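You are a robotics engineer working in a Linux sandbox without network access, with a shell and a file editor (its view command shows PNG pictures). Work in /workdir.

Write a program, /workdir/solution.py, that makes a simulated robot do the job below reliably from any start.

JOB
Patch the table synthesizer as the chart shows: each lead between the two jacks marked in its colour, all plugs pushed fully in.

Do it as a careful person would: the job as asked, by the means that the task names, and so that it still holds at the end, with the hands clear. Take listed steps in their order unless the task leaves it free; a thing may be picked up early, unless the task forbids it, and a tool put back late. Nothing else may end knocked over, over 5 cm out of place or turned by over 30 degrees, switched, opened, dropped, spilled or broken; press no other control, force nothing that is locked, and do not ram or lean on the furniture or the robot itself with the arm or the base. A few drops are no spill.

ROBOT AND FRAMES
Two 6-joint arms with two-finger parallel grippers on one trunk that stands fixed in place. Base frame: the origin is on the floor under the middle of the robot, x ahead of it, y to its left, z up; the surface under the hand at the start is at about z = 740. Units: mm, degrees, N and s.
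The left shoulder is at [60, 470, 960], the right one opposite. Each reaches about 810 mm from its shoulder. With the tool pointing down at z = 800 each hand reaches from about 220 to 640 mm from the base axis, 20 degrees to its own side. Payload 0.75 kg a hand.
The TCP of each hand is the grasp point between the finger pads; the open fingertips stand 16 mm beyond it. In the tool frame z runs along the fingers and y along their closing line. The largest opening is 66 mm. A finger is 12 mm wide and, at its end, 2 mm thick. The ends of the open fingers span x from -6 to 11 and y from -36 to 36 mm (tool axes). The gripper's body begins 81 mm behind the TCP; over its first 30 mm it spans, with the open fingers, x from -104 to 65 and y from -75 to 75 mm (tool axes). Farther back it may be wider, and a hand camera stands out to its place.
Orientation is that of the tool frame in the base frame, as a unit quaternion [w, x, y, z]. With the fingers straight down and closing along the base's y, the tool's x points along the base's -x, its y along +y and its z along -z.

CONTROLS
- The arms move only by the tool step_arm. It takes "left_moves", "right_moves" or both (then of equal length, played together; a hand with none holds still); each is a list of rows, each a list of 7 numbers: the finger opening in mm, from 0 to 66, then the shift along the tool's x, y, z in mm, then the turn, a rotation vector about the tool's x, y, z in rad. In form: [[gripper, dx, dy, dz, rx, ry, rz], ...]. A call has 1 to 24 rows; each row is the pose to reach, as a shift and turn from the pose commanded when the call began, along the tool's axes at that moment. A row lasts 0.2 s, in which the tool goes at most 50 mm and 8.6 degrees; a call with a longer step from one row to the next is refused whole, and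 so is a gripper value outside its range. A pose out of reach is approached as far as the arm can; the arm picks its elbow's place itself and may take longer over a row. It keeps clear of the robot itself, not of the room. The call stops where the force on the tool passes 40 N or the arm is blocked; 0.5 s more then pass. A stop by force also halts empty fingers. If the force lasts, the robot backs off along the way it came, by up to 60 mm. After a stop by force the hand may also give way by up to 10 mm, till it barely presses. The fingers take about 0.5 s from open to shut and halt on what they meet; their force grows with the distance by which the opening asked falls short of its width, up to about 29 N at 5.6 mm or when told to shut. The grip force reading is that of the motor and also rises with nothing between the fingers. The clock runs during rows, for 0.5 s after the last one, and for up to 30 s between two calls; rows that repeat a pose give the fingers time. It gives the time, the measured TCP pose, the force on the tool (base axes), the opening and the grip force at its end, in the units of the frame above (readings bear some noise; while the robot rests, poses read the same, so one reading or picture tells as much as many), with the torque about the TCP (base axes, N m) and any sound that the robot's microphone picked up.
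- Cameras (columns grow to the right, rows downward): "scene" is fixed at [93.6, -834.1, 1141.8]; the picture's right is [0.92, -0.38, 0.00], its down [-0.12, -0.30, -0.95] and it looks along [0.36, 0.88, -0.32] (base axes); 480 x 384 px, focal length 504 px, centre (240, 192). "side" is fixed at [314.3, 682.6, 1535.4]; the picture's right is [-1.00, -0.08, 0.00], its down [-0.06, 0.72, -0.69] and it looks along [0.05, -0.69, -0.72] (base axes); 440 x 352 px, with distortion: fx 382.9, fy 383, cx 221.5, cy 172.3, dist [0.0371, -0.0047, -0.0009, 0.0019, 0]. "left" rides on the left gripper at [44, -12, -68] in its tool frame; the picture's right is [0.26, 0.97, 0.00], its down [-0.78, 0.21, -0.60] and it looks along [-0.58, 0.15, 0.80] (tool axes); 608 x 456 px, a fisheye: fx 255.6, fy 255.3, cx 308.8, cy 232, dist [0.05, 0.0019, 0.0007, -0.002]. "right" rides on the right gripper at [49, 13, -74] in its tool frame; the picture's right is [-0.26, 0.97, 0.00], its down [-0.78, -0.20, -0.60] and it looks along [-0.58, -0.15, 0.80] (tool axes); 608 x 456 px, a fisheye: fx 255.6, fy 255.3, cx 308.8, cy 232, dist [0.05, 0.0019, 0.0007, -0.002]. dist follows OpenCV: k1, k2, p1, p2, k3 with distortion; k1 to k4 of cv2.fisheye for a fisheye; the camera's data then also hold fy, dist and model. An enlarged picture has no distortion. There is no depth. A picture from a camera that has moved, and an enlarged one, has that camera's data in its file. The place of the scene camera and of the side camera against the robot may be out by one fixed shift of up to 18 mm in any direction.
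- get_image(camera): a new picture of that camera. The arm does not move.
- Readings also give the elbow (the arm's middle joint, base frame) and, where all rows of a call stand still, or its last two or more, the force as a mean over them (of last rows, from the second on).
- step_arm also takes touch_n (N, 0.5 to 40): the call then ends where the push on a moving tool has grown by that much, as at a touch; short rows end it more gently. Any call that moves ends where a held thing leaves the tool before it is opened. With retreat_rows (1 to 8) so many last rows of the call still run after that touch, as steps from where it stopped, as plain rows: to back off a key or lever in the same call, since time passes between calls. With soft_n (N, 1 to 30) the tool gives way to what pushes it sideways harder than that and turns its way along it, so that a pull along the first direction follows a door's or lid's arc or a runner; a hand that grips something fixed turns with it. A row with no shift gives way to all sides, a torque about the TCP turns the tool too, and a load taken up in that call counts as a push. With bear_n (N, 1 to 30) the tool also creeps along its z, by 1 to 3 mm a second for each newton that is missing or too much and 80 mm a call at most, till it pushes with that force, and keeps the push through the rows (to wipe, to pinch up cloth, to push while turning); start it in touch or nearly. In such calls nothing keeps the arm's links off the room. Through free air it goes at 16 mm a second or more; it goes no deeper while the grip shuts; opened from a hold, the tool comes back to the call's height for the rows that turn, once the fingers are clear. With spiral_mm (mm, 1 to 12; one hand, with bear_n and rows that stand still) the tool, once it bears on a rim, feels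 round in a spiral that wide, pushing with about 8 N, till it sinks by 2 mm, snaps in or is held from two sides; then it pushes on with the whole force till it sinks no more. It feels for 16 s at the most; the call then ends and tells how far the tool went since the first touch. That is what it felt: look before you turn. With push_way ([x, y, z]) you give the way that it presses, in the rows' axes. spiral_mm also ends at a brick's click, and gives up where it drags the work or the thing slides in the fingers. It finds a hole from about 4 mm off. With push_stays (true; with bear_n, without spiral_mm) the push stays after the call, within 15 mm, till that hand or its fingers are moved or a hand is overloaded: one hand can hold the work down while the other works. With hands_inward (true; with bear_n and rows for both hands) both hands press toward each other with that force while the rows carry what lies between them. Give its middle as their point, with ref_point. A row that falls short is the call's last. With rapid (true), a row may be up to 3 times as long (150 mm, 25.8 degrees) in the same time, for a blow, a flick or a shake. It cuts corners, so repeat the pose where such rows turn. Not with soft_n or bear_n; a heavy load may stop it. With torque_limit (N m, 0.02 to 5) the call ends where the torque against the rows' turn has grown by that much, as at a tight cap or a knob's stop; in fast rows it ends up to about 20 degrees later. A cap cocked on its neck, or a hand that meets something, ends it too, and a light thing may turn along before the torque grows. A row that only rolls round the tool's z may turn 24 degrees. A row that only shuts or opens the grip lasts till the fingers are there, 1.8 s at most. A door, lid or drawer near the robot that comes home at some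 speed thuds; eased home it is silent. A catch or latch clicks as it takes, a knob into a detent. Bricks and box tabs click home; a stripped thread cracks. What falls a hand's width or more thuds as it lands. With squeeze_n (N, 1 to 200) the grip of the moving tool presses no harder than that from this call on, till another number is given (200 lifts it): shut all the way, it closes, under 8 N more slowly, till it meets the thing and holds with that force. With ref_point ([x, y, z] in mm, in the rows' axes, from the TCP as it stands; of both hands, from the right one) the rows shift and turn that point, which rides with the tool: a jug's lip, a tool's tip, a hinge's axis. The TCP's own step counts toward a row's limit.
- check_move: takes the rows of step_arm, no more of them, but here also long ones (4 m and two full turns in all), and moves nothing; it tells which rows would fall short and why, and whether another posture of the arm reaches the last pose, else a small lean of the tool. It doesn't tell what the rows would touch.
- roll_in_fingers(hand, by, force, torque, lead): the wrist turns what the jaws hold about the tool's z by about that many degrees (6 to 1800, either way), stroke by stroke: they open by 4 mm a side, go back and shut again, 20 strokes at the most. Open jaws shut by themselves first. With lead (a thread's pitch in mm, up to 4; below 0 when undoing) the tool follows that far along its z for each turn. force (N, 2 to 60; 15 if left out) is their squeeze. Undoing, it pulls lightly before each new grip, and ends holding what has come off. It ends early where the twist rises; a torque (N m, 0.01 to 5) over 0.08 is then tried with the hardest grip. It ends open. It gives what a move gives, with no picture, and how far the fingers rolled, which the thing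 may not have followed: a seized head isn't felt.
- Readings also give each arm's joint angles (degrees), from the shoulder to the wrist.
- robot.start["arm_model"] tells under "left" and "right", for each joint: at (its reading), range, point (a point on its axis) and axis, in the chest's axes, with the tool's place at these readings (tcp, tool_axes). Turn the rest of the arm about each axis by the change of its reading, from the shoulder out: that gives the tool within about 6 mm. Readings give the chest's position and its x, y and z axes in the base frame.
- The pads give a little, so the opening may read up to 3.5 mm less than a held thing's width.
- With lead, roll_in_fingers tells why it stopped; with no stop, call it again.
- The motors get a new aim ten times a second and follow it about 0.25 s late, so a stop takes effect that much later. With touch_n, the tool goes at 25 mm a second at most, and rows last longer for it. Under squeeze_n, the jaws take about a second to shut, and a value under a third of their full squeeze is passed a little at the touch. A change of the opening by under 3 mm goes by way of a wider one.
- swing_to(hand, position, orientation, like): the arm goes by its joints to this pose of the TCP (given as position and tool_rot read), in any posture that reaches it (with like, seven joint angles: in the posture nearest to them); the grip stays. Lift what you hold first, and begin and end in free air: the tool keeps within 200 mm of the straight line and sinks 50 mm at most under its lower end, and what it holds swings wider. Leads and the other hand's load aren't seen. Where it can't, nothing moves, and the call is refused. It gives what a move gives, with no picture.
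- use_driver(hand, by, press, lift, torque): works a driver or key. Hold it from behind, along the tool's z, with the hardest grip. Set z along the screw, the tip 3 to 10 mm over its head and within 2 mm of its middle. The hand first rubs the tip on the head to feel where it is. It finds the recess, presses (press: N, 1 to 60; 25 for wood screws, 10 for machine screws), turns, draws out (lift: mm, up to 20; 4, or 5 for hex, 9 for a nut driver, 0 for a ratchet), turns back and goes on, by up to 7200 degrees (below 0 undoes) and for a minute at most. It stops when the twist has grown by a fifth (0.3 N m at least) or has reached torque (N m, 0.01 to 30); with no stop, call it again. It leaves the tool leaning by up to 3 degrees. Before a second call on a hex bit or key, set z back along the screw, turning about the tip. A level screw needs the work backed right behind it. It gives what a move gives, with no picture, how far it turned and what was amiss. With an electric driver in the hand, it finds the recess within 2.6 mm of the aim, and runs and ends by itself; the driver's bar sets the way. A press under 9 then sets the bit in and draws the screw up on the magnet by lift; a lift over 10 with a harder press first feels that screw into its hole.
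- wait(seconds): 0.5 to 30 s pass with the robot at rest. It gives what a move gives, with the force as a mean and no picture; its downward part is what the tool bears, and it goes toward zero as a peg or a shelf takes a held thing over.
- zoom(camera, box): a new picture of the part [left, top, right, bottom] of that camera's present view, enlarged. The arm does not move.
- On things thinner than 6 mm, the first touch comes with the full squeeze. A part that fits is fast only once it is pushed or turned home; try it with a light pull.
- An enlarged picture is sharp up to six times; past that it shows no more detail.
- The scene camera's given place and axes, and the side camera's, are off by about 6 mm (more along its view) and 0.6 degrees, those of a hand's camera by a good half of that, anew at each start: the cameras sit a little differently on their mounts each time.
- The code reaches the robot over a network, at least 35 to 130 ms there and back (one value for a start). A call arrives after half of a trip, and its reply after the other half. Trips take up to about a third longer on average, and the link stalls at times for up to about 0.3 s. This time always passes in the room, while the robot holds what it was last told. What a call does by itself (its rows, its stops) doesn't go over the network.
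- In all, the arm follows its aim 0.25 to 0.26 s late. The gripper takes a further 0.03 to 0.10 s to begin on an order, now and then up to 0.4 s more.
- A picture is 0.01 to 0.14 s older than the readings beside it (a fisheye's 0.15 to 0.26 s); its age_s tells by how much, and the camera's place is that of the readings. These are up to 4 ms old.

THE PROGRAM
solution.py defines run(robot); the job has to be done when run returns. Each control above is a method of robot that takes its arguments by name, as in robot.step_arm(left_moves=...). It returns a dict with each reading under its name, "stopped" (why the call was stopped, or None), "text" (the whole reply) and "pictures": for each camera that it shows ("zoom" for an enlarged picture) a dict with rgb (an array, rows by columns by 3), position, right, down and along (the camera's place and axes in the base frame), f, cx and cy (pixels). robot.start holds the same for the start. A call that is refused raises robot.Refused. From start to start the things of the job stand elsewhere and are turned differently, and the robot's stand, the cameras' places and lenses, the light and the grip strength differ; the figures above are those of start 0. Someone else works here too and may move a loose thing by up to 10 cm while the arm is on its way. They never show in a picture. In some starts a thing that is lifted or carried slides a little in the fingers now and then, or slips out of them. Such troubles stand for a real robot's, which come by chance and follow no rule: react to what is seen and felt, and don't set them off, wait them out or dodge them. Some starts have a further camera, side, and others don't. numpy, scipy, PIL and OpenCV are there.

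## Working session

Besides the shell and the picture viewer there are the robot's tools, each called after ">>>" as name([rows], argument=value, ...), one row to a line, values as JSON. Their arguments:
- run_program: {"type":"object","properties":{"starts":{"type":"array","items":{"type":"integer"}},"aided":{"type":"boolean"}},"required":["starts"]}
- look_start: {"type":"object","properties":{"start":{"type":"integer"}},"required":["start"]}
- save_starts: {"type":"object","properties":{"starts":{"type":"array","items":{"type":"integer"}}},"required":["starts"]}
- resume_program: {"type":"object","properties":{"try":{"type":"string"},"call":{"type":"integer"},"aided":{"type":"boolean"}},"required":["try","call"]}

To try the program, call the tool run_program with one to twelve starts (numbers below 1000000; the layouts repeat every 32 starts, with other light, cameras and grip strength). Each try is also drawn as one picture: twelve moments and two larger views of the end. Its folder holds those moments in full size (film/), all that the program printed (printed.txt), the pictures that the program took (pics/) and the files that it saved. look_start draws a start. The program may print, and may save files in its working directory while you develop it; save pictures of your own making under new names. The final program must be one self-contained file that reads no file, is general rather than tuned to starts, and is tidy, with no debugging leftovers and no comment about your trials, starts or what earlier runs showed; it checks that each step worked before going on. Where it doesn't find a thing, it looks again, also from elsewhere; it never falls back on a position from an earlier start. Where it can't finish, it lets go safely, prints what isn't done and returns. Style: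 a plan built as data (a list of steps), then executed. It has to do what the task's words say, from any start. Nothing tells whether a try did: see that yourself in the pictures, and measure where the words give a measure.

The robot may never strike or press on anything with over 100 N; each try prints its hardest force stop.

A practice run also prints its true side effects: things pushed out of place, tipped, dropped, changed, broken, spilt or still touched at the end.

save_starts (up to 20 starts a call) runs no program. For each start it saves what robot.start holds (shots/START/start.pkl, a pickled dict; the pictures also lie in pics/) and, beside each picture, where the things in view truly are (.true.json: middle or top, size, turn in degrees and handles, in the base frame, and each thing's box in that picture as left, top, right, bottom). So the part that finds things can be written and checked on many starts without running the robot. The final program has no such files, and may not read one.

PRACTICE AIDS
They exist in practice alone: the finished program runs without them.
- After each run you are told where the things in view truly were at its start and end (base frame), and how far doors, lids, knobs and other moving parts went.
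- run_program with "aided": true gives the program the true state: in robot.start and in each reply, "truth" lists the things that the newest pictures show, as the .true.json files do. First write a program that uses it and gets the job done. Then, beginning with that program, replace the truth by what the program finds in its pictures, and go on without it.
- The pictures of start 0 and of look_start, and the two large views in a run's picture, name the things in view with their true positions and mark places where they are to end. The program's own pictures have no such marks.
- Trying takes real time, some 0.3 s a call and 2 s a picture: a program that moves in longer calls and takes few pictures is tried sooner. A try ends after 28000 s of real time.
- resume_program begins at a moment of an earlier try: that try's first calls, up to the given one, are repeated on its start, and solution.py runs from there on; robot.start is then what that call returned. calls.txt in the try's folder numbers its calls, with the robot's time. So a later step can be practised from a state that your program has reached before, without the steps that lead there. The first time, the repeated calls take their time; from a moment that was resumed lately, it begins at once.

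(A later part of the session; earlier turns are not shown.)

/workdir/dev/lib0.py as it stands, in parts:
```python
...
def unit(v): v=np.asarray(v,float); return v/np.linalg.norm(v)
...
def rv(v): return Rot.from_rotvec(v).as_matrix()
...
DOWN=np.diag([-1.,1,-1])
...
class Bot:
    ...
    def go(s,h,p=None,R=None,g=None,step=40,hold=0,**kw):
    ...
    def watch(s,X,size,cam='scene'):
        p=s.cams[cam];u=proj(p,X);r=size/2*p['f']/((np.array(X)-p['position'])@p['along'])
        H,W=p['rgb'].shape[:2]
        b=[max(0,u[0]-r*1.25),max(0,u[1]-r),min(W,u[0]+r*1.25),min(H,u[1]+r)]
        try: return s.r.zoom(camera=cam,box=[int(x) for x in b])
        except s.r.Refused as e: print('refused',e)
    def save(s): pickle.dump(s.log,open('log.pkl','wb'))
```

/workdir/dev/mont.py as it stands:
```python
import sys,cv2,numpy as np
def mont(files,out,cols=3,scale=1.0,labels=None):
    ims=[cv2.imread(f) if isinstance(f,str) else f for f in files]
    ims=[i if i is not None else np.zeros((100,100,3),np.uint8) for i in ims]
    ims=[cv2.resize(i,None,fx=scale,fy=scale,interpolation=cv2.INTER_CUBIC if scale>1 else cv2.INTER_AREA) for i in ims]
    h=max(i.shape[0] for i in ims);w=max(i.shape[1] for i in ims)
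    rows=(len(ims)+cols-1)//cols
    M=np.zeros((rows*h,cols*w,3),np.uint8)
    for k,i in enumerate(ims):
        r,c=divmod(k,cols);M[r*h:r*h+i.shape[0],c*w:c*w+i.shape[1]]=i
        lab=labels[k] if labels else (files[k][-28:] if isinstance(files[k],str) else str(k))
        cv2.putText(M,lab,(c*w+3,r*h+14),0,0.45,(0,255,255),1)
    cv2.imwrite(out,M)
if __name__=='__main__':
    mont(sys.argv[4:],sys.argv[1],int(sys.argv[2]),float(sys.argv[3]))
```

```bash
cd /workdir; head -27 runs/005_start14/printed.txt | cut -c1-130; python3 dev/mont.py view/a.png 2 2 runs/005_start14/pics/*zoom.png
```

```text
right t 1.4 real 1.1 cmd [ 330. -300. 1050.] err [-0.2  3.2 -2.8] [-0.46  0.92  0.  ] F [3.6, 2.0, 2.2] gap 66.1 0.1 None []
left t 3.5 real 1.6 cmd [380. 250. 830.] err [-0.9 -0.8  3.8] [-0.85 -0.42 -0.2 ] F [0.7, 0.3, 1.5] gap 11.8 0.0 None []
left t 7.0 real 1.9 cmd [380. 250. 830.] err [-0.5 -1.2  4.5] [-0.69 -0.24  0.32] F [-1.8, 1.1, 1.2] gap 11.8 0.2 None []
left t 9.8 real 1.7 cmd [380. 250. 830.] err [-0.8 -1.3  4.6] [-0.57 -0.23  0.  ] F [-2.5, 1.9, 1.1] gap 11.8 0.0 None []
left t 10.6 real 0.7 cmd [382. 250. 830.] err [-2.5 -1.5  4.2] [-0.57 -0.23  0.  ] F [-3.3, 2.6, 0.2] gap 11.8 0.1 None []
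left t 11.3 real 0.8 cmd [384. 250. 830.] err [-1.7 -2.8  5.2] [-0.69 -0.34  0.11] F [-2.7, 2.5, 0.5] gap 11.8 0.1 None []
left t 12.1 real 0.7 cmd [386. 250. 830.] err [-2.  -2.8  4.6] [-0.69 -0.34  0.11] F [-3.7, 2.7, 0.6] gap 11.8 0.1 None []
left t 12.8 real 0.8 cmd [388. 250. 830.] err [-2.2 -2.6  5. ] [-0.69 -0.34  0.11] F [-3.6, 3.1, 0.9] gap 11.8 0.1 None []
left t 13.6 real 0.7 cmd [392. 250. 830.] err [-1.7 -2.4  5.5] [-0.69 -0.34  0.11] F [-4.1, 1.6, 1.4] gap 11.8 0.0 None []
left t 14.3 real 0.6 cmd [396. 250. 830.] err [-1.1 -2.6  6.1] [-0.69 -0.46  0.11] F [-3.3, 2.0, 0.3] gap 11.8 0.1 None []
left t 15.1 real 0.5 cmd [394. 250. 830.] err [ 1.  -2.6  6.1] [-0.69 -0.46  0.11] F [-2.1, 0.9, 1.0] gap 11.8 0.0 None []
left t 15.8 real 0.4 cmd [392. 250. 830.] err [ 1.7 -2.4  5.4] [-0.57 -0.34  0.11] F [0.5, -0.3, 0.6] gap 11.8 0.0 None []
left t 16.6 real 0.4 cmd [390. 250. 830.] err [ 0.9 -2.3  3.5] [-0.46  0.    0.11] F [2.0, -1.2, 0.5] gap 11.8 0.2 None []
left t 17.4 real 0.6 cmd [388. 250. 830.] err [ 0.7 -2.1  2.2] [-0.23  0.23  0.11] F [2.1, -1.5, 0.9] gap 11.8 0.0 None []
left t 18.1 real 0.6 cmd [386. 250. 830.] err [ 1.1 -1.6  0.8] [-0.23  0.23  0.11] F [3.3, -1.2, 1.1] gap 11.8 0.1 None []
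left t 18.9 real 0.6 cmd [384. 250. 830.] err [ 0.3 -1.3 -1.1] [-0.11  0.46  0.11] F [2.9, -1.8, 0.5] gap 11.8 0.1 None []
left t 19.6 real 0.4 cmd [382. 250. 830.] err [-0.2 -0.8 -2.5] [0.11 0.8  0.11] F [3.0, -1.3, -1.0] gap 11.8 0.1 None []
left t 20.4 real 0.5 cmd [380. 250. 830.] err [-1.8  0.  -5. ] [0.23 1.03 0.11] F [4.5, -2.7, -1.2] gap 11.8 0.0 None []
left t 21.1 real 0.7 cmd [380. 252. 830.] err [-2.6 -1.8 -5.6] [0.34 1.15 0.11] F [4.1, -2.1, -1.6] gap 11.8 0.1 None []
left t 21.9 real 0.7 cmd [380. 254. 830.] err [-3.1 -2.2 -6.5] [0.34 1.15 0.11] F [2.8, -3.6, -1.7] gap 11.8 0.1 None []
left t 22.6 real 0.6 cmd [380. 256. 830.] err [-2.5 -2.3 -7.1] [0.34 1.26 0.11] F [3.9, -3.0, -1.2] gap 11.8 0.1 None []
left t 23.4 real 0.9 cmd [380. 258. 830.] err [-3.6 -2.1 -8.1] [0.34 1.26 0.11] F [3.7, -3.1, -2.7] gap 11.8 0.1 None []
left t 24.1 real 0.5 cmd [380. 262. 830.] err [-3.1 -1.8 -7.6] [0.34 1.26 0.11] F [4.6, -2.1, -1.4] gap 11.8 0.0 None []
left t 24.9 real 0.5 cmd [380. 266. 830.] err [-3.8 -1.5 -7.6] [0.34 1.26 0.11] F [4.4, -2.5, -1.6] gap 11.8 0.0 None []
left t 25.6 real 0.4 cmd [380. 264. 830.] err [-3.8  0.6 -7.5] [0.34 1.26 0.11] F [0.3, -1.4, -2.3] gap 11.8 0.1 None []
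left t 26.4 real 0.5 cmd [380. 262. 830.] err [-4.2  1.8 -7.5] [0.34 1.15 0.11] F [-0.1, 0.4, -1.6] gap 11.8 0.0 None []
left t 27.1 real 0.5 cmd [380. 260. 830.] err [-3.3  1.9 -6.3] [0.23 1.03 0.11] F [-0.8, 0.8, -1.9] gap 11.8 0.1 None []
```

View /workdir/view/a.png

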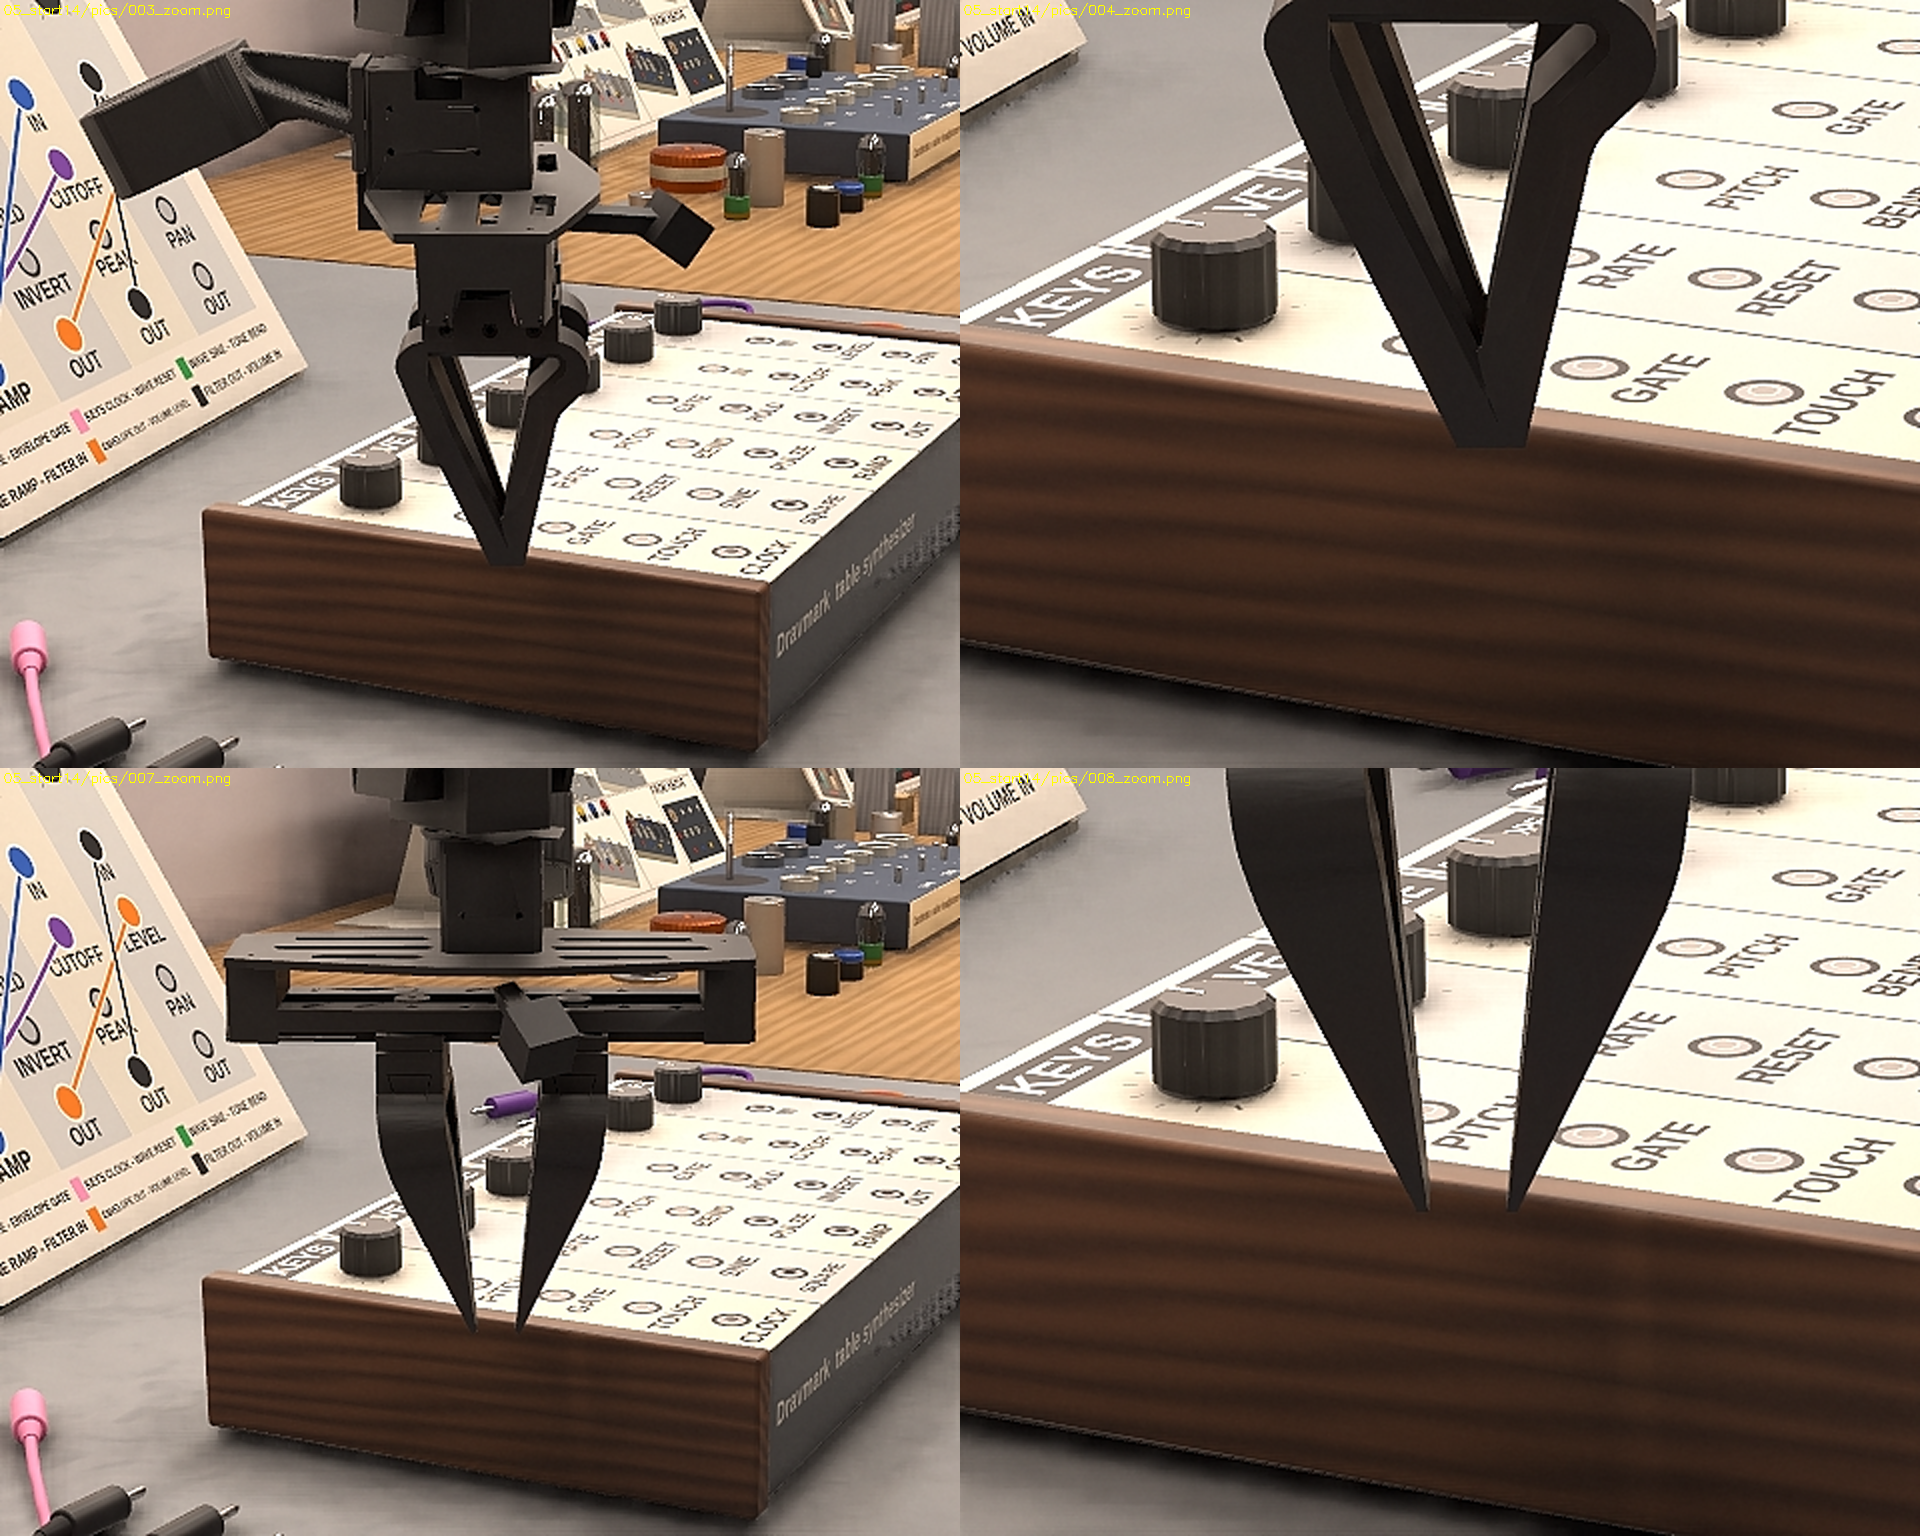

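```bash
cd /workdir; cat >> dev/lib0.py <<'E'
def gripR(d,th,up=(0,0,1)):
    d=unit(d);up=np.array(up,float);up=unit(up-d*(up@d));th=np.radians(th)
    z=np.cos(th)*d-np.sin(th)*up;x=np.sin(th)*d+np.cos(th)*up
    return np.column_stack([x,np.cross(z,x),z])
E
cat dev/lib0.py > solution.py; cat >> solution.py <<'E'
def run(robot):
    b=Bot(robot)
    b.go('right',[330,-300,1050],DOWN)
    d=unit([-0.08,-1,0]); G=np.array([352,271,746.]); R=gripR(d,52); g=np.array([2,0,9.])
    P=G-R@g
    b.go('left',P+[0,0,120],R,g=30,hold=2); robot.get_image(camera='left')
    b.go('left',P+[0,0,30],R,hold=2); robot.get_image(camera='left'); b.watch(G+[0,0,30],130)
    b.go('left',P+[0,0,-8],R,hold=2,step=5); robot.get_image(camera='left'); b.watch(G+[0,0,30],130)
    b.go('left',g=0,hold=2); robot.get_image(camera='left'); b.watch(G+[0,0,30],130)
    b.go('left',P+[0,0,80],hold=2,step=20); robot.get_image(camera='left'); b.watch(G+[0,0,60],200)
    R2=gripR([0,0,-1],52,d)
    b.go('left',P+[0,0,120],R2,hold=2); robot.get_image(camera='left'); b.watch(G+[0,0,80],250)
    R3=gripR([0,0,-1],52,[-1,0,0])
    b.go('left',P+[0,0,120],R3,hold=2); robot.get_image(camera='left'); b.watch(G+[0,0,80],250)
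    b.go('left',P+[0,0,50],R3,hold=2); robot.get_image(camera='left'); b.watch(G+[0,0,80],250)
    b.go('left',P+[0,0,350],R3,hold=5); robot.get_image(camera='left'); robot.get_image(camera='scene');robot.get_image(camera='side')
    b.save()
E
```

```text
(no output)
```

>>> run_program(starts=[14], aided=true)

```text
start 14: the program ran to its end; ended at 24 s after 28 calls; force stops 1, the hardest at 43 N; side effects: patch blue lead b is still touched; picture: runs/006_start14/film.png
truly, at the start (base frame, mm): red patch lead middle [432.0, -313.0, 744.0]; red plug middle [394.0, -225.0, 746.0], turned -165.0 degrees; red plug middle [429.0, -217.0, 746.0], turned -168.0 degrees; yellow patch lead middle [458.0, 392.0, 745.0]; yellow plug middle [409.0, 316.0, 746.0], turned -39.0 degrees; yellow plug middle [444.0, 298.0, 747.0], turned -28.0 degrees; pink patch lead middle [537.0, 297.0, 743.0]; pink plug middle [580.0, 210.0, 746.0], turned 142.0 degrees; pink plug middle [611.0, 233.0, 746.0], turned -155.0 degrees; green patch lead middle [338.0, -338.0, 743.0]; green plug middle [304.0, -247.0, 746.0], turned 29.0 degrees; green plug middle [342.0, -241.0, 746.0], turned 177.0 degrees; purple patch lead middle [558.0, -352.0, 743.0]; purple plug middle [583.0, -258.0, 746.0], turned 130.0 degrees; purple plug middle [617.0, -275.0, 746.0], turned -5.0 degrees; blue patch lead middle [342.0, 365.0, 743.0]
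truly, at the end (base frame, mm): red patch lead middle [432.0, -313.0, 744.0]; red plug middle [394.0, -225.0, 746.0], turned -165.0 degrees; red plug middle [429.0, -217.0, 746.0], turned -168.0 degrees; yellow patch lead middle [458.0, 392.0, 745.0]; yellow plug middle [409.0, 316.0, 746.0], turned -39.0 degrees; yellow plug middle [444.0, 298.0, 747.0], turned -28.0 degrees; pink patch lead middle [537.0, 297.0, 743.0]; pink plug middle [580.0, 210.0, 746.0], turned 142.0 degrees; pink plug middle [611.0, 233.0, 746.0], turned -155.0 degrees; green patch lead middle [338.0, -338.0, 743.0]; green plug middle [304.0, -247.0, 746.0], turned 29.0 degrees; green plug middle [342.0, -241.0, 746.0], turned 177.0 degrees; purple patch lead middle [558.0, -352.0, 743.0]; purple plug middle [583.0, -258.0, 746.0], turned 130.0 degrees; purple plug middle [617.0, -275.0, 746.0], turned -5.0 degrees; blue patch lead middle [388.0, 305.0, 1038.0]
right t 1.4 real 0.9 cmd [ 330. -300. 1050.] err [-0.6  3.4 -2.8] [-0.46  0.92  0.  ] F [3.6, 2.1, 2.2] gap 66.1 0.1 None []
left t 4.7 real 1.9 cmd [352.57 278.09 871.86] err [-2.17 -3.29 -1.26] [-0.58  0.85 -0.25] F [3.3, 0.3, -1.2] gap 30.0 0.0 None []
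left t 6.3 real 1.2 cmd [352.57 278.09 781.86] err [ 0.93 -3.89  7.44] [-1.05 -0.67  0.02] F [-0.2, 0.1, 1.9] gap 30.0 0.0 None []
left t 9.0 real 1.8 cmd [352.57 278.09 743.86] err [ 0.63 -3.59 10.84] [-1.2  -0.51 -0.03] F [-9.0, 8.9, 21.1] gap 31.2 4.2 None []
left t 9.9 real 1.1 cmd [352.57 278.09 743.86] err [-1.07 -3.99 10.54] [-1.54 -0.19 -0.14] F [2.2, 0.0, 2.8] gap 24.3 0.1 stopped in row 1 (left hand): the force on the tool passed its limit at 43 N (the readings are from after the stop); the commanded pose is now the measured one []
left t 11.9 real 3.2 cmd [352.57 278.09 831.86] err [-7.87 -2.19  2.14] [-0.97  1.27 -0.82] F [0.7, 0.1, -3.4] gap 10.3 33.2 None []
left t 15.4 real 6.3 cmd [352.57 278.09 871.86] err [-4.47  0.31 11.14] [-1.79 -0.42 -0.71] F [-1.4, 2.4, 0.3] gap 10.6 32.8 None []
left t 18.6 real 5.7 cmd [352.57 278.09 871.86] err [-4.07 -0.49  5.74] [-0.36  0.2  -0.56] F [1.8, -3.7, -3.6] gap 10.6 33.2 None []
left t 20.1 real 3.2 cmd [352.57 278.09 801.86] err [-2.37 -4.69 14.44] [-1.8  -0.46 -0.75] F [-0.1, -0.5, 0.9] gap 10.3 33.2 None []
left t 23.4 real 5.9 cmd [ 352.57  278.09 1101.86] err [-3.07  3.91  4.64] [-0.52  0.41 -1.02] F [-0.3, 0.4, -2.6] gap 10.3 33.0 None []
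```

```bash
cd /workdir; python3 dev/mont.py view/a.png 3 1.2 runs/006_start14/pics/*zoom.png runs/006_start14/pics/02*_s*.png; python3 dev/mont.py view/b.png 3 1 $(ls runs/006_start14/pics/*left.png | tail -9)
```

```text
[ WARN:0@0.038] global loadsave.cpp:275 findDecoder imread_('runs/006_start14/pics/02*_s*.png'): can't open/read file: check file path/integrity
```

View /workdir/view/a.png

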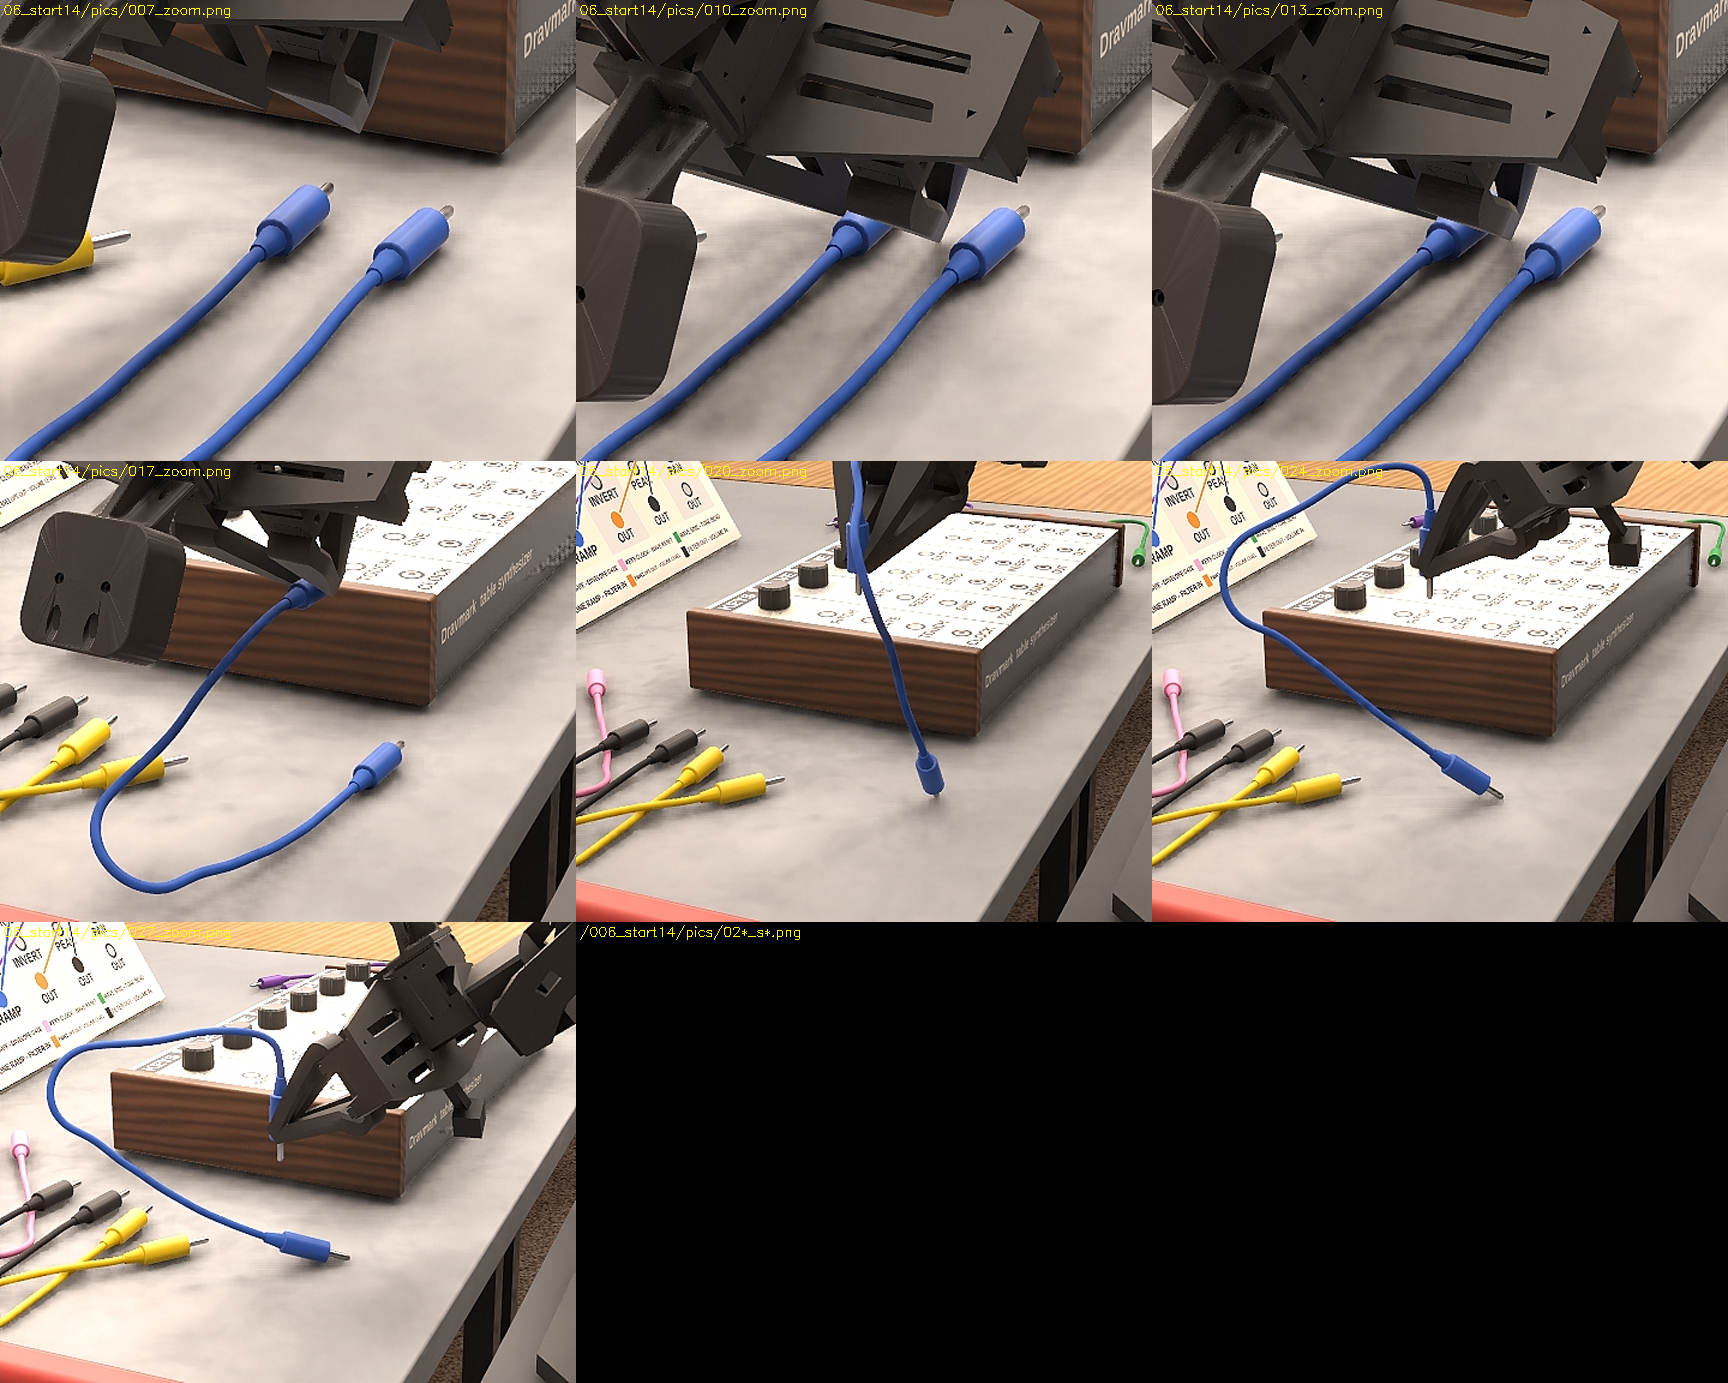

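View /workdir/view/b.png

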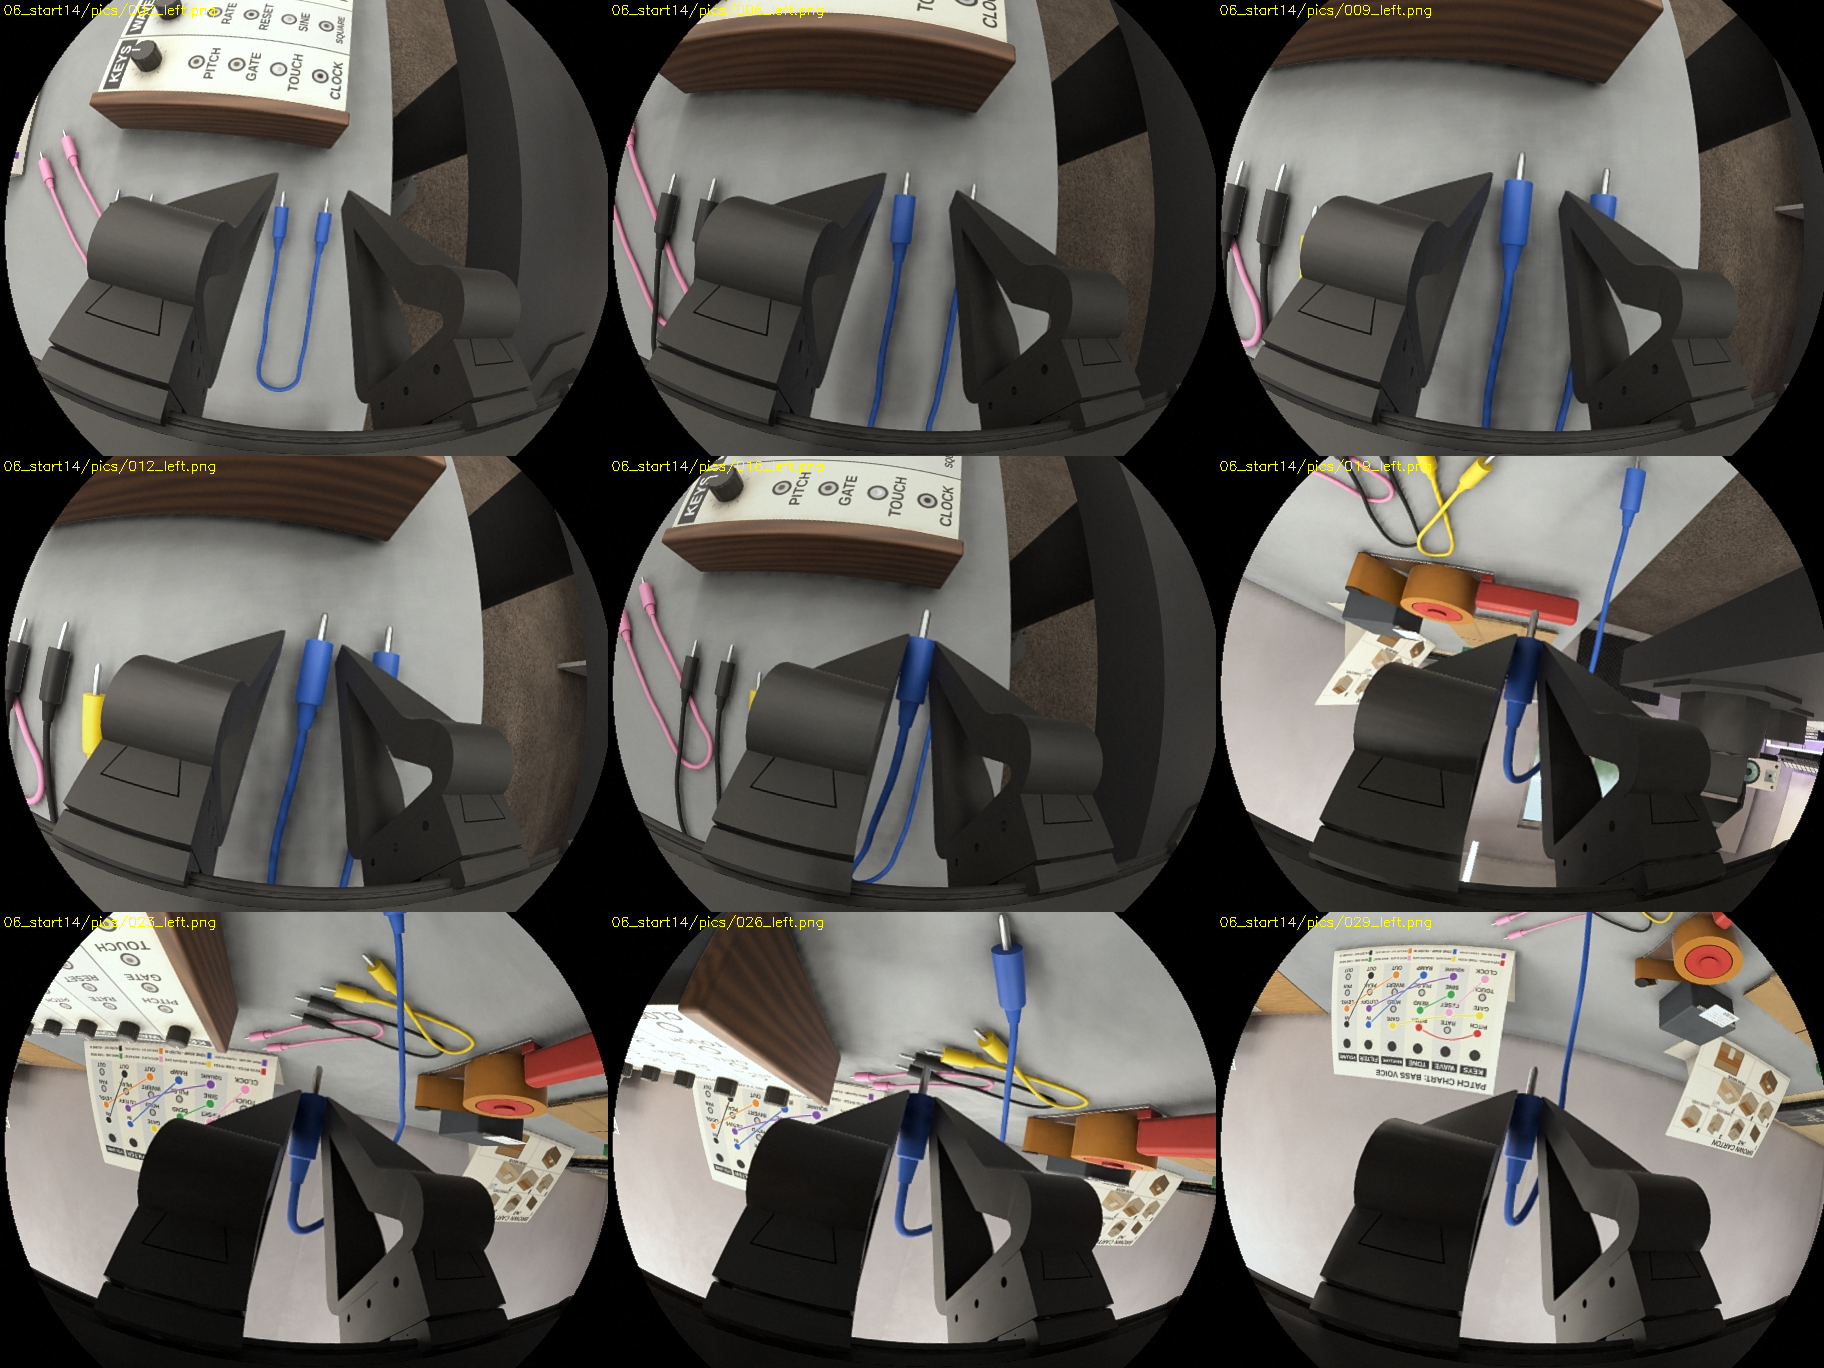

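```bash
cd /workdir; cat dev/lib0.py > solution.py; cat >> solution.py <<'E'
def run(robot):
    import io,contextlib
    t0=time.time()
    with contextlib.redirect_stdout(io.StringIO()):
      b=Bot(robot); out=[]
      def snap(h,tag,box=None):
        r=robot.get_image(camera=h) if box is None else robot.zoom(camera=h,box=box)
        out.append((tag,h,list(r['pictures'].values())[0],{k:v for k,v in b.last.items() if k not in('pictures','truth')},r.get('truth')))
      b.go('right',[470,-280,1000],rv([0,0,-np.pi/2])@DOWN,hold=1); snap('right','leads'); snap('right','leadsz',[110,0,510,330])
      b.go('left',[480,60,1000],DOWN,hold=1); snap('left','panel'); snap('left','panelz',[130,0,480,260])
      b.go('left',[480,60,960],rv([0,-0.8,0])@DOWN,hold=1); snap('left','chart'); snap('left','chartz',[130,0,480,280])
      b.go('left',[470,280,1000],rv([0,0,np.pi/2])@DOWN,hold=1); snap('left','leads'); snap('left','leadsz',[110,0,510,330])
      b.go('right',[480,-30,900],DOWN,hold=1); snap('right','panel')
      b.go('right',[480,-30,830],rv([0,-0.4,0])@DOWN,g=12,hold=1); snap('right','near'); snap('right','fingers',[240,110,380,260])
      pickle.dump((out,robot.start['arm_model']),open('snaps.pkl','wb')); b.save()
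    print(t0%10000,time.time()%10000)
E
```

```text
(no output)
```

>>> run_program(starts=[0,4,9,16,30,31], aided=true)

```text
start 0: the program ran to its end; ended at 15 s after 17 calls; force stops 0; side effects: none; picture: runs/007_start0/film.png
truly, at the start (base frame, mm): red patch lead middle [408.0, -335.0, 743.0]; red plug middle [402.0, -239.0, 746.0], turned 121.0 degrees; red plug middle [439.0, -244.0, 746.0], turned 13.0 degrees; yellow patch lead middle [393.0, 324.0, 743.0]; yellow plug middle [392.0, 227.0, 746.0], turned 44.0 degrees; yellow plug middle [429.0, 235.0, 746.0], turned 144.0 degrees; pink patch lead middle [623.0, 323.0, 743.0]; pink plug middle [596.0, 229.0, 746.0], turned 10.0 degrees; pink plug middle [634.0, 226.0, 746.0], turned 157.0 degrees; green patch lead middle [275.0, -318.0, 743.0]; green plug middle [303.0, -225.0, 746.0], turned -23.0 degrees; green plug middle [336.0, -243.0, 746.0], turned 107.0 degrees; purple patch lead middle [605.0, -277.0, 743.0]; purple plug middle [598.0, -180.0, 746.0], turned 149.0 degrees; purple plug middle [636.0, -185.0, 746.0], turned 14.0 degrees; blue patch lead middle [300.0, 315.0, 743.0]
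truly, at the end (base frame, mm): red patch lead middle [408.0, -335.0, 743.0]; red plug middle [402.0, -239.0, 746.0], turned 121.0 degrees; red plug middle [439.0, -244.0, 746.0], turned 13.0 degrees; yellow patch lead middle [393.0, 324.0, 743.0]; yellow plug middle [392.0, 227.0, 746.0], turned 44.0 degrees; yellow plug middle [429.0, 235.0, 746.0], turned 144.0 degrees; pink patch lead middle [623.0, 323.0, 743.0]; pink plug middle [596.0, 229.0, 746.0], turned 10.0 degrees; pink plug middle [634.0, 226.0, 746.0], turned 157.0 degrees; green patch lead middle [275.0, -318.0, 743.0]; green plug middle [303.0, -225.0, 746.0], turned -23.0 degrees; green plug middle [336.0, -243.0, 746.0], turned 107.0 degrees; purple patch lead middle [605.0, -277.0, 743.0]; purple plug middle [598.0, -180.0, 746.0], turned 149.0 degrees; purple plug middle [636.0, -185.0, 746.0], turned 14.0 degrees; blue patch lead middle [300.0, 315.0, 743.0]
4856.900073766708 4882.640738248825

start 4: the program ran to its end; ended at 15 s after 17 calls; force stops 0; side effects: none; picture: runs/007_start4/film.png
truly, at the start (base frame, mm): red patch lead middle [508.0, -329.0, 743.0]; red plug middle [440.0, -257.0, 746.0], turned 129.0 degrees; red plug middle [475.0, -241.0, 746.0], turned -154.0 degrees; yellow patch lead middle [459.0, 361.0, 743.0]; yellow plug middle [427.0, 269.0, 746.0], turned 25.0 degrees; yellow plug middle [464.0, 264.0, 746.0], turned 125.0 degrees; pink patch lead middle [628.0, 399.0, 753.0]; pink plug middle [638.0, 306.0, 746.0], turned 3.0 degrees; pink plug middle [653.0, 308.0, 746.0], turned 16.0 degrees; green patch lead middle [318.0, -291.0, 743.0]; green plug middle [339.0, -196.0, 746.0], turned -21.0 degrees; green plug middle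 [374.0, -211.0, 746.0], turned -19.0 degrees; purple patch lead middle [662.0, -315.0, 743.0]; purple plug middle [641.0, -221.0, 746.0], turned 157.0 degrees; purple plug middle [679.0, -220.0, 746.0], turned 22.0 degrees; blue patch lead middle [357.0, 377.0, 743.0]
truly, at the end (base frame, mm): red patch lead middle [508.0, -329.0, 743.0]; red plug middle [440.0, -257.0, 746.0], turned 129.0 degrees; red plug middle [475.0, -241.0, 746.0], turned -154.0 degrees; yellow patch lead middle [459.0, 361.0, 743.0]; yellow plug middle [427.0, 269.0, 746.0], turned 25.0 degrees; yellow plug middle [464.0, 264.0, 746.0], turned 125.0 degrees; pink patch lead middle [628.0, 399.0, 753.0]; pink plug middle [638.0, 306.0, 746.0], turned 3.0 degrees; pink plug middle [653.0, 308.0, 746.0], turned 16.0 degrees; green patch lead middle [318.0, -291.0, 743.0]; green plug middle [339.0, -196.0, 746.0], turned -21.0 degrees; green plug middle [374.0, -211.0, 746.0], turned -19.0 degrees; purple patch lead middle [662.0, -315.0, 743.0]; purple plug middle [641.0, -221.0, 746.0], turned 157.0 degrees; purple plug middle [679.0, -220.0, 746.0], turned 22.0 degrees; blue patch lead middle [357.0, 377.0, 743.0]
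4825.299968957901 4853.487379550934

start 9: the program ran to its end; ended at 15 s after 17 calls; force stops 0; side effects: none; picture: runs/007_start9/film.png
truly, at the start (base frame, mm): red patch lead middle [436.0, -306.0, 743.0]; red plug middle [413.0, -212.0, 746.0], turned 101.0 degrees; red plug middle [451.0, -211.0, 746.0], turned 53.0 degrees; yellow patch lead middle [451.0, 440.0, 744.0]; yellow plug middle [439.0, 345.0, 746.0], turned 3.0 degrees; yellow plug middle [473.0, 344.0, 746.0], turned 4.0 degrees; pink patch lead middle [634.0, 440.0, 745.0]; pink plug middle [650.0, 343.0, 746.0], turned 12.0 degrees; pink plug middle [685.0, 359.0, 746.0], turned 22.0 degrees; green patch lead middle [355.0, -296.0, 743.0]; green plug middle [332.0, -201.0, 746.0], turned 23.0 degrees; green plug middle [370.0, -200.0, 746.0], turned 171.0 degrees; purple patch lead middle [583.0, -288.0, 743.0]; purple plug middle [599.0, -195.0, 746.0], turned -5.0 degrees; purple plug middle [628.0, -200.0, 746.0], turned 140.0 degrees; blue patch lead middle [408.0, 450.0, 744.0]
truly, at the end (base frame, mm): red patch lead middle [436.0, -306.0, 743.0]; red plug middle [413.0, -212.0, 746.0], turned 101.0 degrees; red plug middle [451.0, -211.0, 746.0], turned 53.0 degrees; yellow patch lead middle [451.0, 440.0, 744.0]; yellow plug middle [439.0, 345.0, 746.0], turned 3.0 degrees; yellow plug middle [473.0, 344.0, 746.0], turned 4.0 degrees; pink patch lead middle [634.0, 440.0, 745.0]; pink plug middle [650.0, 343.0, 746.0], turned 12.0 degrees; pink plug middle [685.0, 359.0, 746.0], turned 22.0 degrees; green patch lead middle [355.0, -296.0, 743.0]; green plug middle [332.0, -201.0, 746.0], turned 23.0 degrees; green plug middle [370.0, -200.0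, 746.0], turned 171.0 degrees; purple patch lead middle [583.0, -288.0, 743.0]; purple plug middle [599.0, -195.0, 746.0], turned -5.0 degrees; purple plug middle [628.0, -200.0, 746.0], turned 140.0 degrees; blue patch lead middle [408.0, 450.0, 744.0]
4821.795726776123 4849.052594423294

start 16: the program ran to its end; ended at 17 s after 17 calls; force stops 0; side effects: none; picture: runs/007_start16/film.png
truly, at the start (base frame, mm): red patch lead middle [533.0, -195.0, 748.0]; red plug middle [462.0, -131.0, 746.0], turned -127.0 degrees; red plug middle [482.0, -121.0, 747.0], turned -142.0 degrees; yellow patch lead middle [476.0, 478.0, 743.0]; yellow plug middle [441.0, 388.0, 746.0], turned 23.0 degrees; yellow plug middle [479.0, 381.0, 746.0], turned 123.0 degrees; pink patch lead middle [700.0, 338.0, 743.0]; pink plug middle [652.0, 253.0, 746.0], turned -3.0 degrees; pink plug middle [688.0, 241.0, 746.0], turned 143.0 degrees; green patch lead middle [389.0, -224.0, 743.0]; green plug middle [352.0, -135.0, 746.0], turned 32.0 degrees; green plug middle [389.0, -127.0, 746.0], turned -180.0 degrees; purple patch lead middle [616.0, -219.0, 743.0]; purple plug middle [601.0, -123.0, 746.0], turned 128.0 degrees; purple plug middle [639.0, -124.0, 746.0], turned 43.0 degrees; blue patch lead middle [346.0, 462.0, 743.0]
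truly, at the end (base frame, mm): red patch lead middle [533.0, -195.0, 748.0]; red plug middle [462.0, -131.0, 746.0], turned -127.0 degrees; red plug middle [482.0, -121.0, 747.0], turned -142.0 degrees; yellow patch lead middle [476.0, 478.0, 743.0]; yellow plug middle [441.0, 388.0, 746.0], turned 23.0 degrees; yellow plug middle [479.0, 381.0, 746.0], turned 123.0 degrees; pink patch lead middle [700.0, 338.0, 743.0]; pink plug middle [652.0, 253.0, 746.0], turned -3.0 degrees; pink plug middle [688.0, 241.0, 746.0], turned 143.0 degrees; green patch lead middle [389.0, -224.0, 743.0]; green plug middle [352.0, -135.0, 746.0], turned 32.0 degrees; green plug middle [389.0, -127.0, 746.0], turned -180.0 degrees; purple patch lead middle [616.0, -219.0, 743.0]; purple plug middle [601.0, -123.0, 746.0], turned 128.0 degrees; purple plug middle [639.0, -124.0, 746.0], turned 43.0 degrees; blue patch lead middle [346.0, 462.0, 743.0]
4823.47806096077 4853.473796129227

start 30: the program ran to its end; ended at 15 s after 17 calls; force stops 0; side effects: none; picture: runs/007_start30/film.png
truly, at the start (base frame, mm): red patch lead middle [433.0, -341.0, 743.0]; red plug middle [411.0, -248.0, 746.0], turned 44.0 degrees; red plug middle [444.0, -245.0, 746.0], turned 33.0 degrees; yellow patch lead middle [377.0, 229.0, 746.0]; yellow plug middle [349.0, 139.0, 746.0], turned 37.0 degrees; yellow plug middle [382.0, 157.0, 746.0], turned -159.0 degrees; pink patch lead middle [625.0, 337.0, 743.0]; pink plug middle [607.0, 242.0, 746.0], turned 15.0 degrees; pink plug middle [645.0, 242.0, 746.0], turned 162.0 degrees; green patch lead middle [310.0, -320.0, 742.0]; green plug middle [336.0, -226.0, 746.0], turned -27.0 degrees; green plug middle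 [370.0, -243.0, 746.0], turned -27.0 degrees; purple patch lead middle [611.0, -326.0, 743.0]; purple plug middle [606.0, -229.0, 746.0], turned 120.0 degrees; purple plug middle [644.0, -235.0, 746.0], turned 38.0 degrees; blue patch lead middle [356.0, 327.0, 743.0]
truly, at the end (base frame, mm): red patch lead middle [433.0, -341.0, 743.0]; red plug middle [411.0, -248.0, 746.0], turned 44.0 degrees; red plug middle [444.0, -245.0, 746.0], turned 33.0 degrees; yellow patch lead middle [377.0, 229.0, 746.0]; yellow plug middle [349.0, 139.0, 746.0], turned 37.0 degrees; yellow plug middle [382.0, 157.0, 746.0], turned -159.0 degrees; pink patch lead middle [625.0, 337.0, 743.0]; pink plug middle [607.0, 242.0, 746.0], turned 15.0 degrees; pink plug middle [645.0, 242.0, 746.0], turned 162.0 degrees; green plug middle [336.0, -226.0, 746.0], turned -27.0 degrees; green plug middle [370.0, -243.0, 746.0], turned -27.0 degrees; purple patch lead middle [611.0, -326.0, 743.0]; purple plug middle [644.0, -235.0, 746.0], turned 38.0 degrees; blue patch lead middle [356.0, 327.0, 743.0]; blue plug middle [351.0, 230.0, 746.0], turned 18.0 degrees; blue plug middle [389.0, 236.0, 746.0], turned 174.0 degrees
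4854.947800397873 4880.566971063614

start 31: the program ran to its end; ended at 15 s after 17 calls; force stops 0; side effects: none; picture: runs/007_start31/film.png
truly, at the start (base frame, mm): red patch lead middle [398.0, -349.0, 743.0]; red plug middle [397.0, -252.0, 746.0], turned 118.0 degrees; red plug middle [434.0, -259.0, 746.0], turned 9.0 degrees; yellow patch lead middle [316.0, 233.0, 743.0]; yellow plug middle [305.0, 137.0, 746.0], turned 156.0 degrees; yellow plug middle [342.0, 141.0, 746.0], turned 114.0 degrees; pink patch lead middle [615.0, 359.0, 743.0]; pink plug middle [600.0, 263.0, 746.0], turned 18.0 degrees; pink plug middle [638.0, 265.0, 746.0], turned 164.0 degrees; green patch lead middle [299.0, -325.0, 743.0]; green plug middle [311.0, -229.0, 746.0], turned 2.0 degrees; green plug middle [347.0, -241.0, 746.0], turned 150.0 degrees; purple patch lead middle [619.0, -324.0, 743.0]; purple plug middle [561.0, -247.0, 746.0], turned -179.0 degrees; purple plug middle [595.0, -230.0, 746.0], turned 46.0 degrees; blue patch lead middle [286.0, 306.0, 745.0]
truly, at the end (base frame, mm): red patch lead middle [398.0, -349.0, 743.0]; red plug middle [397.0, -252.0, 746.0], turned 118.0 degrees; red plug middle [434.0, -259.0, 746.0], turned 9.0 degrees; yellow patch lead middle [316.0, 233.0, 743.0]; yellow plug middle [305.0, 137.0, 746.0], turned 156.0 degrees; yellow plug middle [342.0, 141.0, 746.0], turned 114.0 degrees; pink patch lead middle [615.0, 359.0, 743.0]; pink plug middle [600.0, 263.0, 746.0], turned 18.0 degrees; pink plug middle [638.0, 265.0, 746.0], turned 164.0 degrees; green patch lead middle [299.0, -325.0, 743.0]; green plug middle [311.0, -229.0, 746.0], turned 2.0 degrees; green plug middle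 [347.0, -241.0, 746.0], turned 150.0 degrees; purple patch lead middle [619.0, -324.0, 743.0]; purple plug middle [561.0, -247.0, 746.0], turned -179.0 degrees; purple plug middle [595.0, -230.0, 746.0], turned 46.0 degrees; blue patch lead middle [286.0, 306.0, 745.0]
4824.463863134384 4852.884047031403
```

```bash
cd /workdir; python3 - <<'E'
import pickle,sys
sys.path.insert(0,'dev')
from mont import mont
ims=[];lab=[]
for s in (4,31,30):
    out,_=pickle.load(open(f'runs/007_start{s}/snaps.pkl','rb'))
    for tag,h,p,r,t in out:
        if tag in('leadsz','panelz','chartz'): ims.append(p['rgb'][:,:,::-1].copy());lab.append(f"{s} {h} {tag} {p['f']}")
mont(ims,'view/a.png',4,0.8,lab)
ims=[];lab=[]
for s in (0,9,16):
    out,_=pickle.load(open(f'runs/007_start{s}/snaps.pkl','rb'))
    for tag,h,p,r,t in out:
        if tag in('leads','near','fingers'): ims.append(p['rgb'][:456,:,::-1].copy());lab.append(f"{s} {h} {tag} {p['f']}")
mont(ims,'view/b.png',4,0.8,lab)
E
```

```text
(no output)
```

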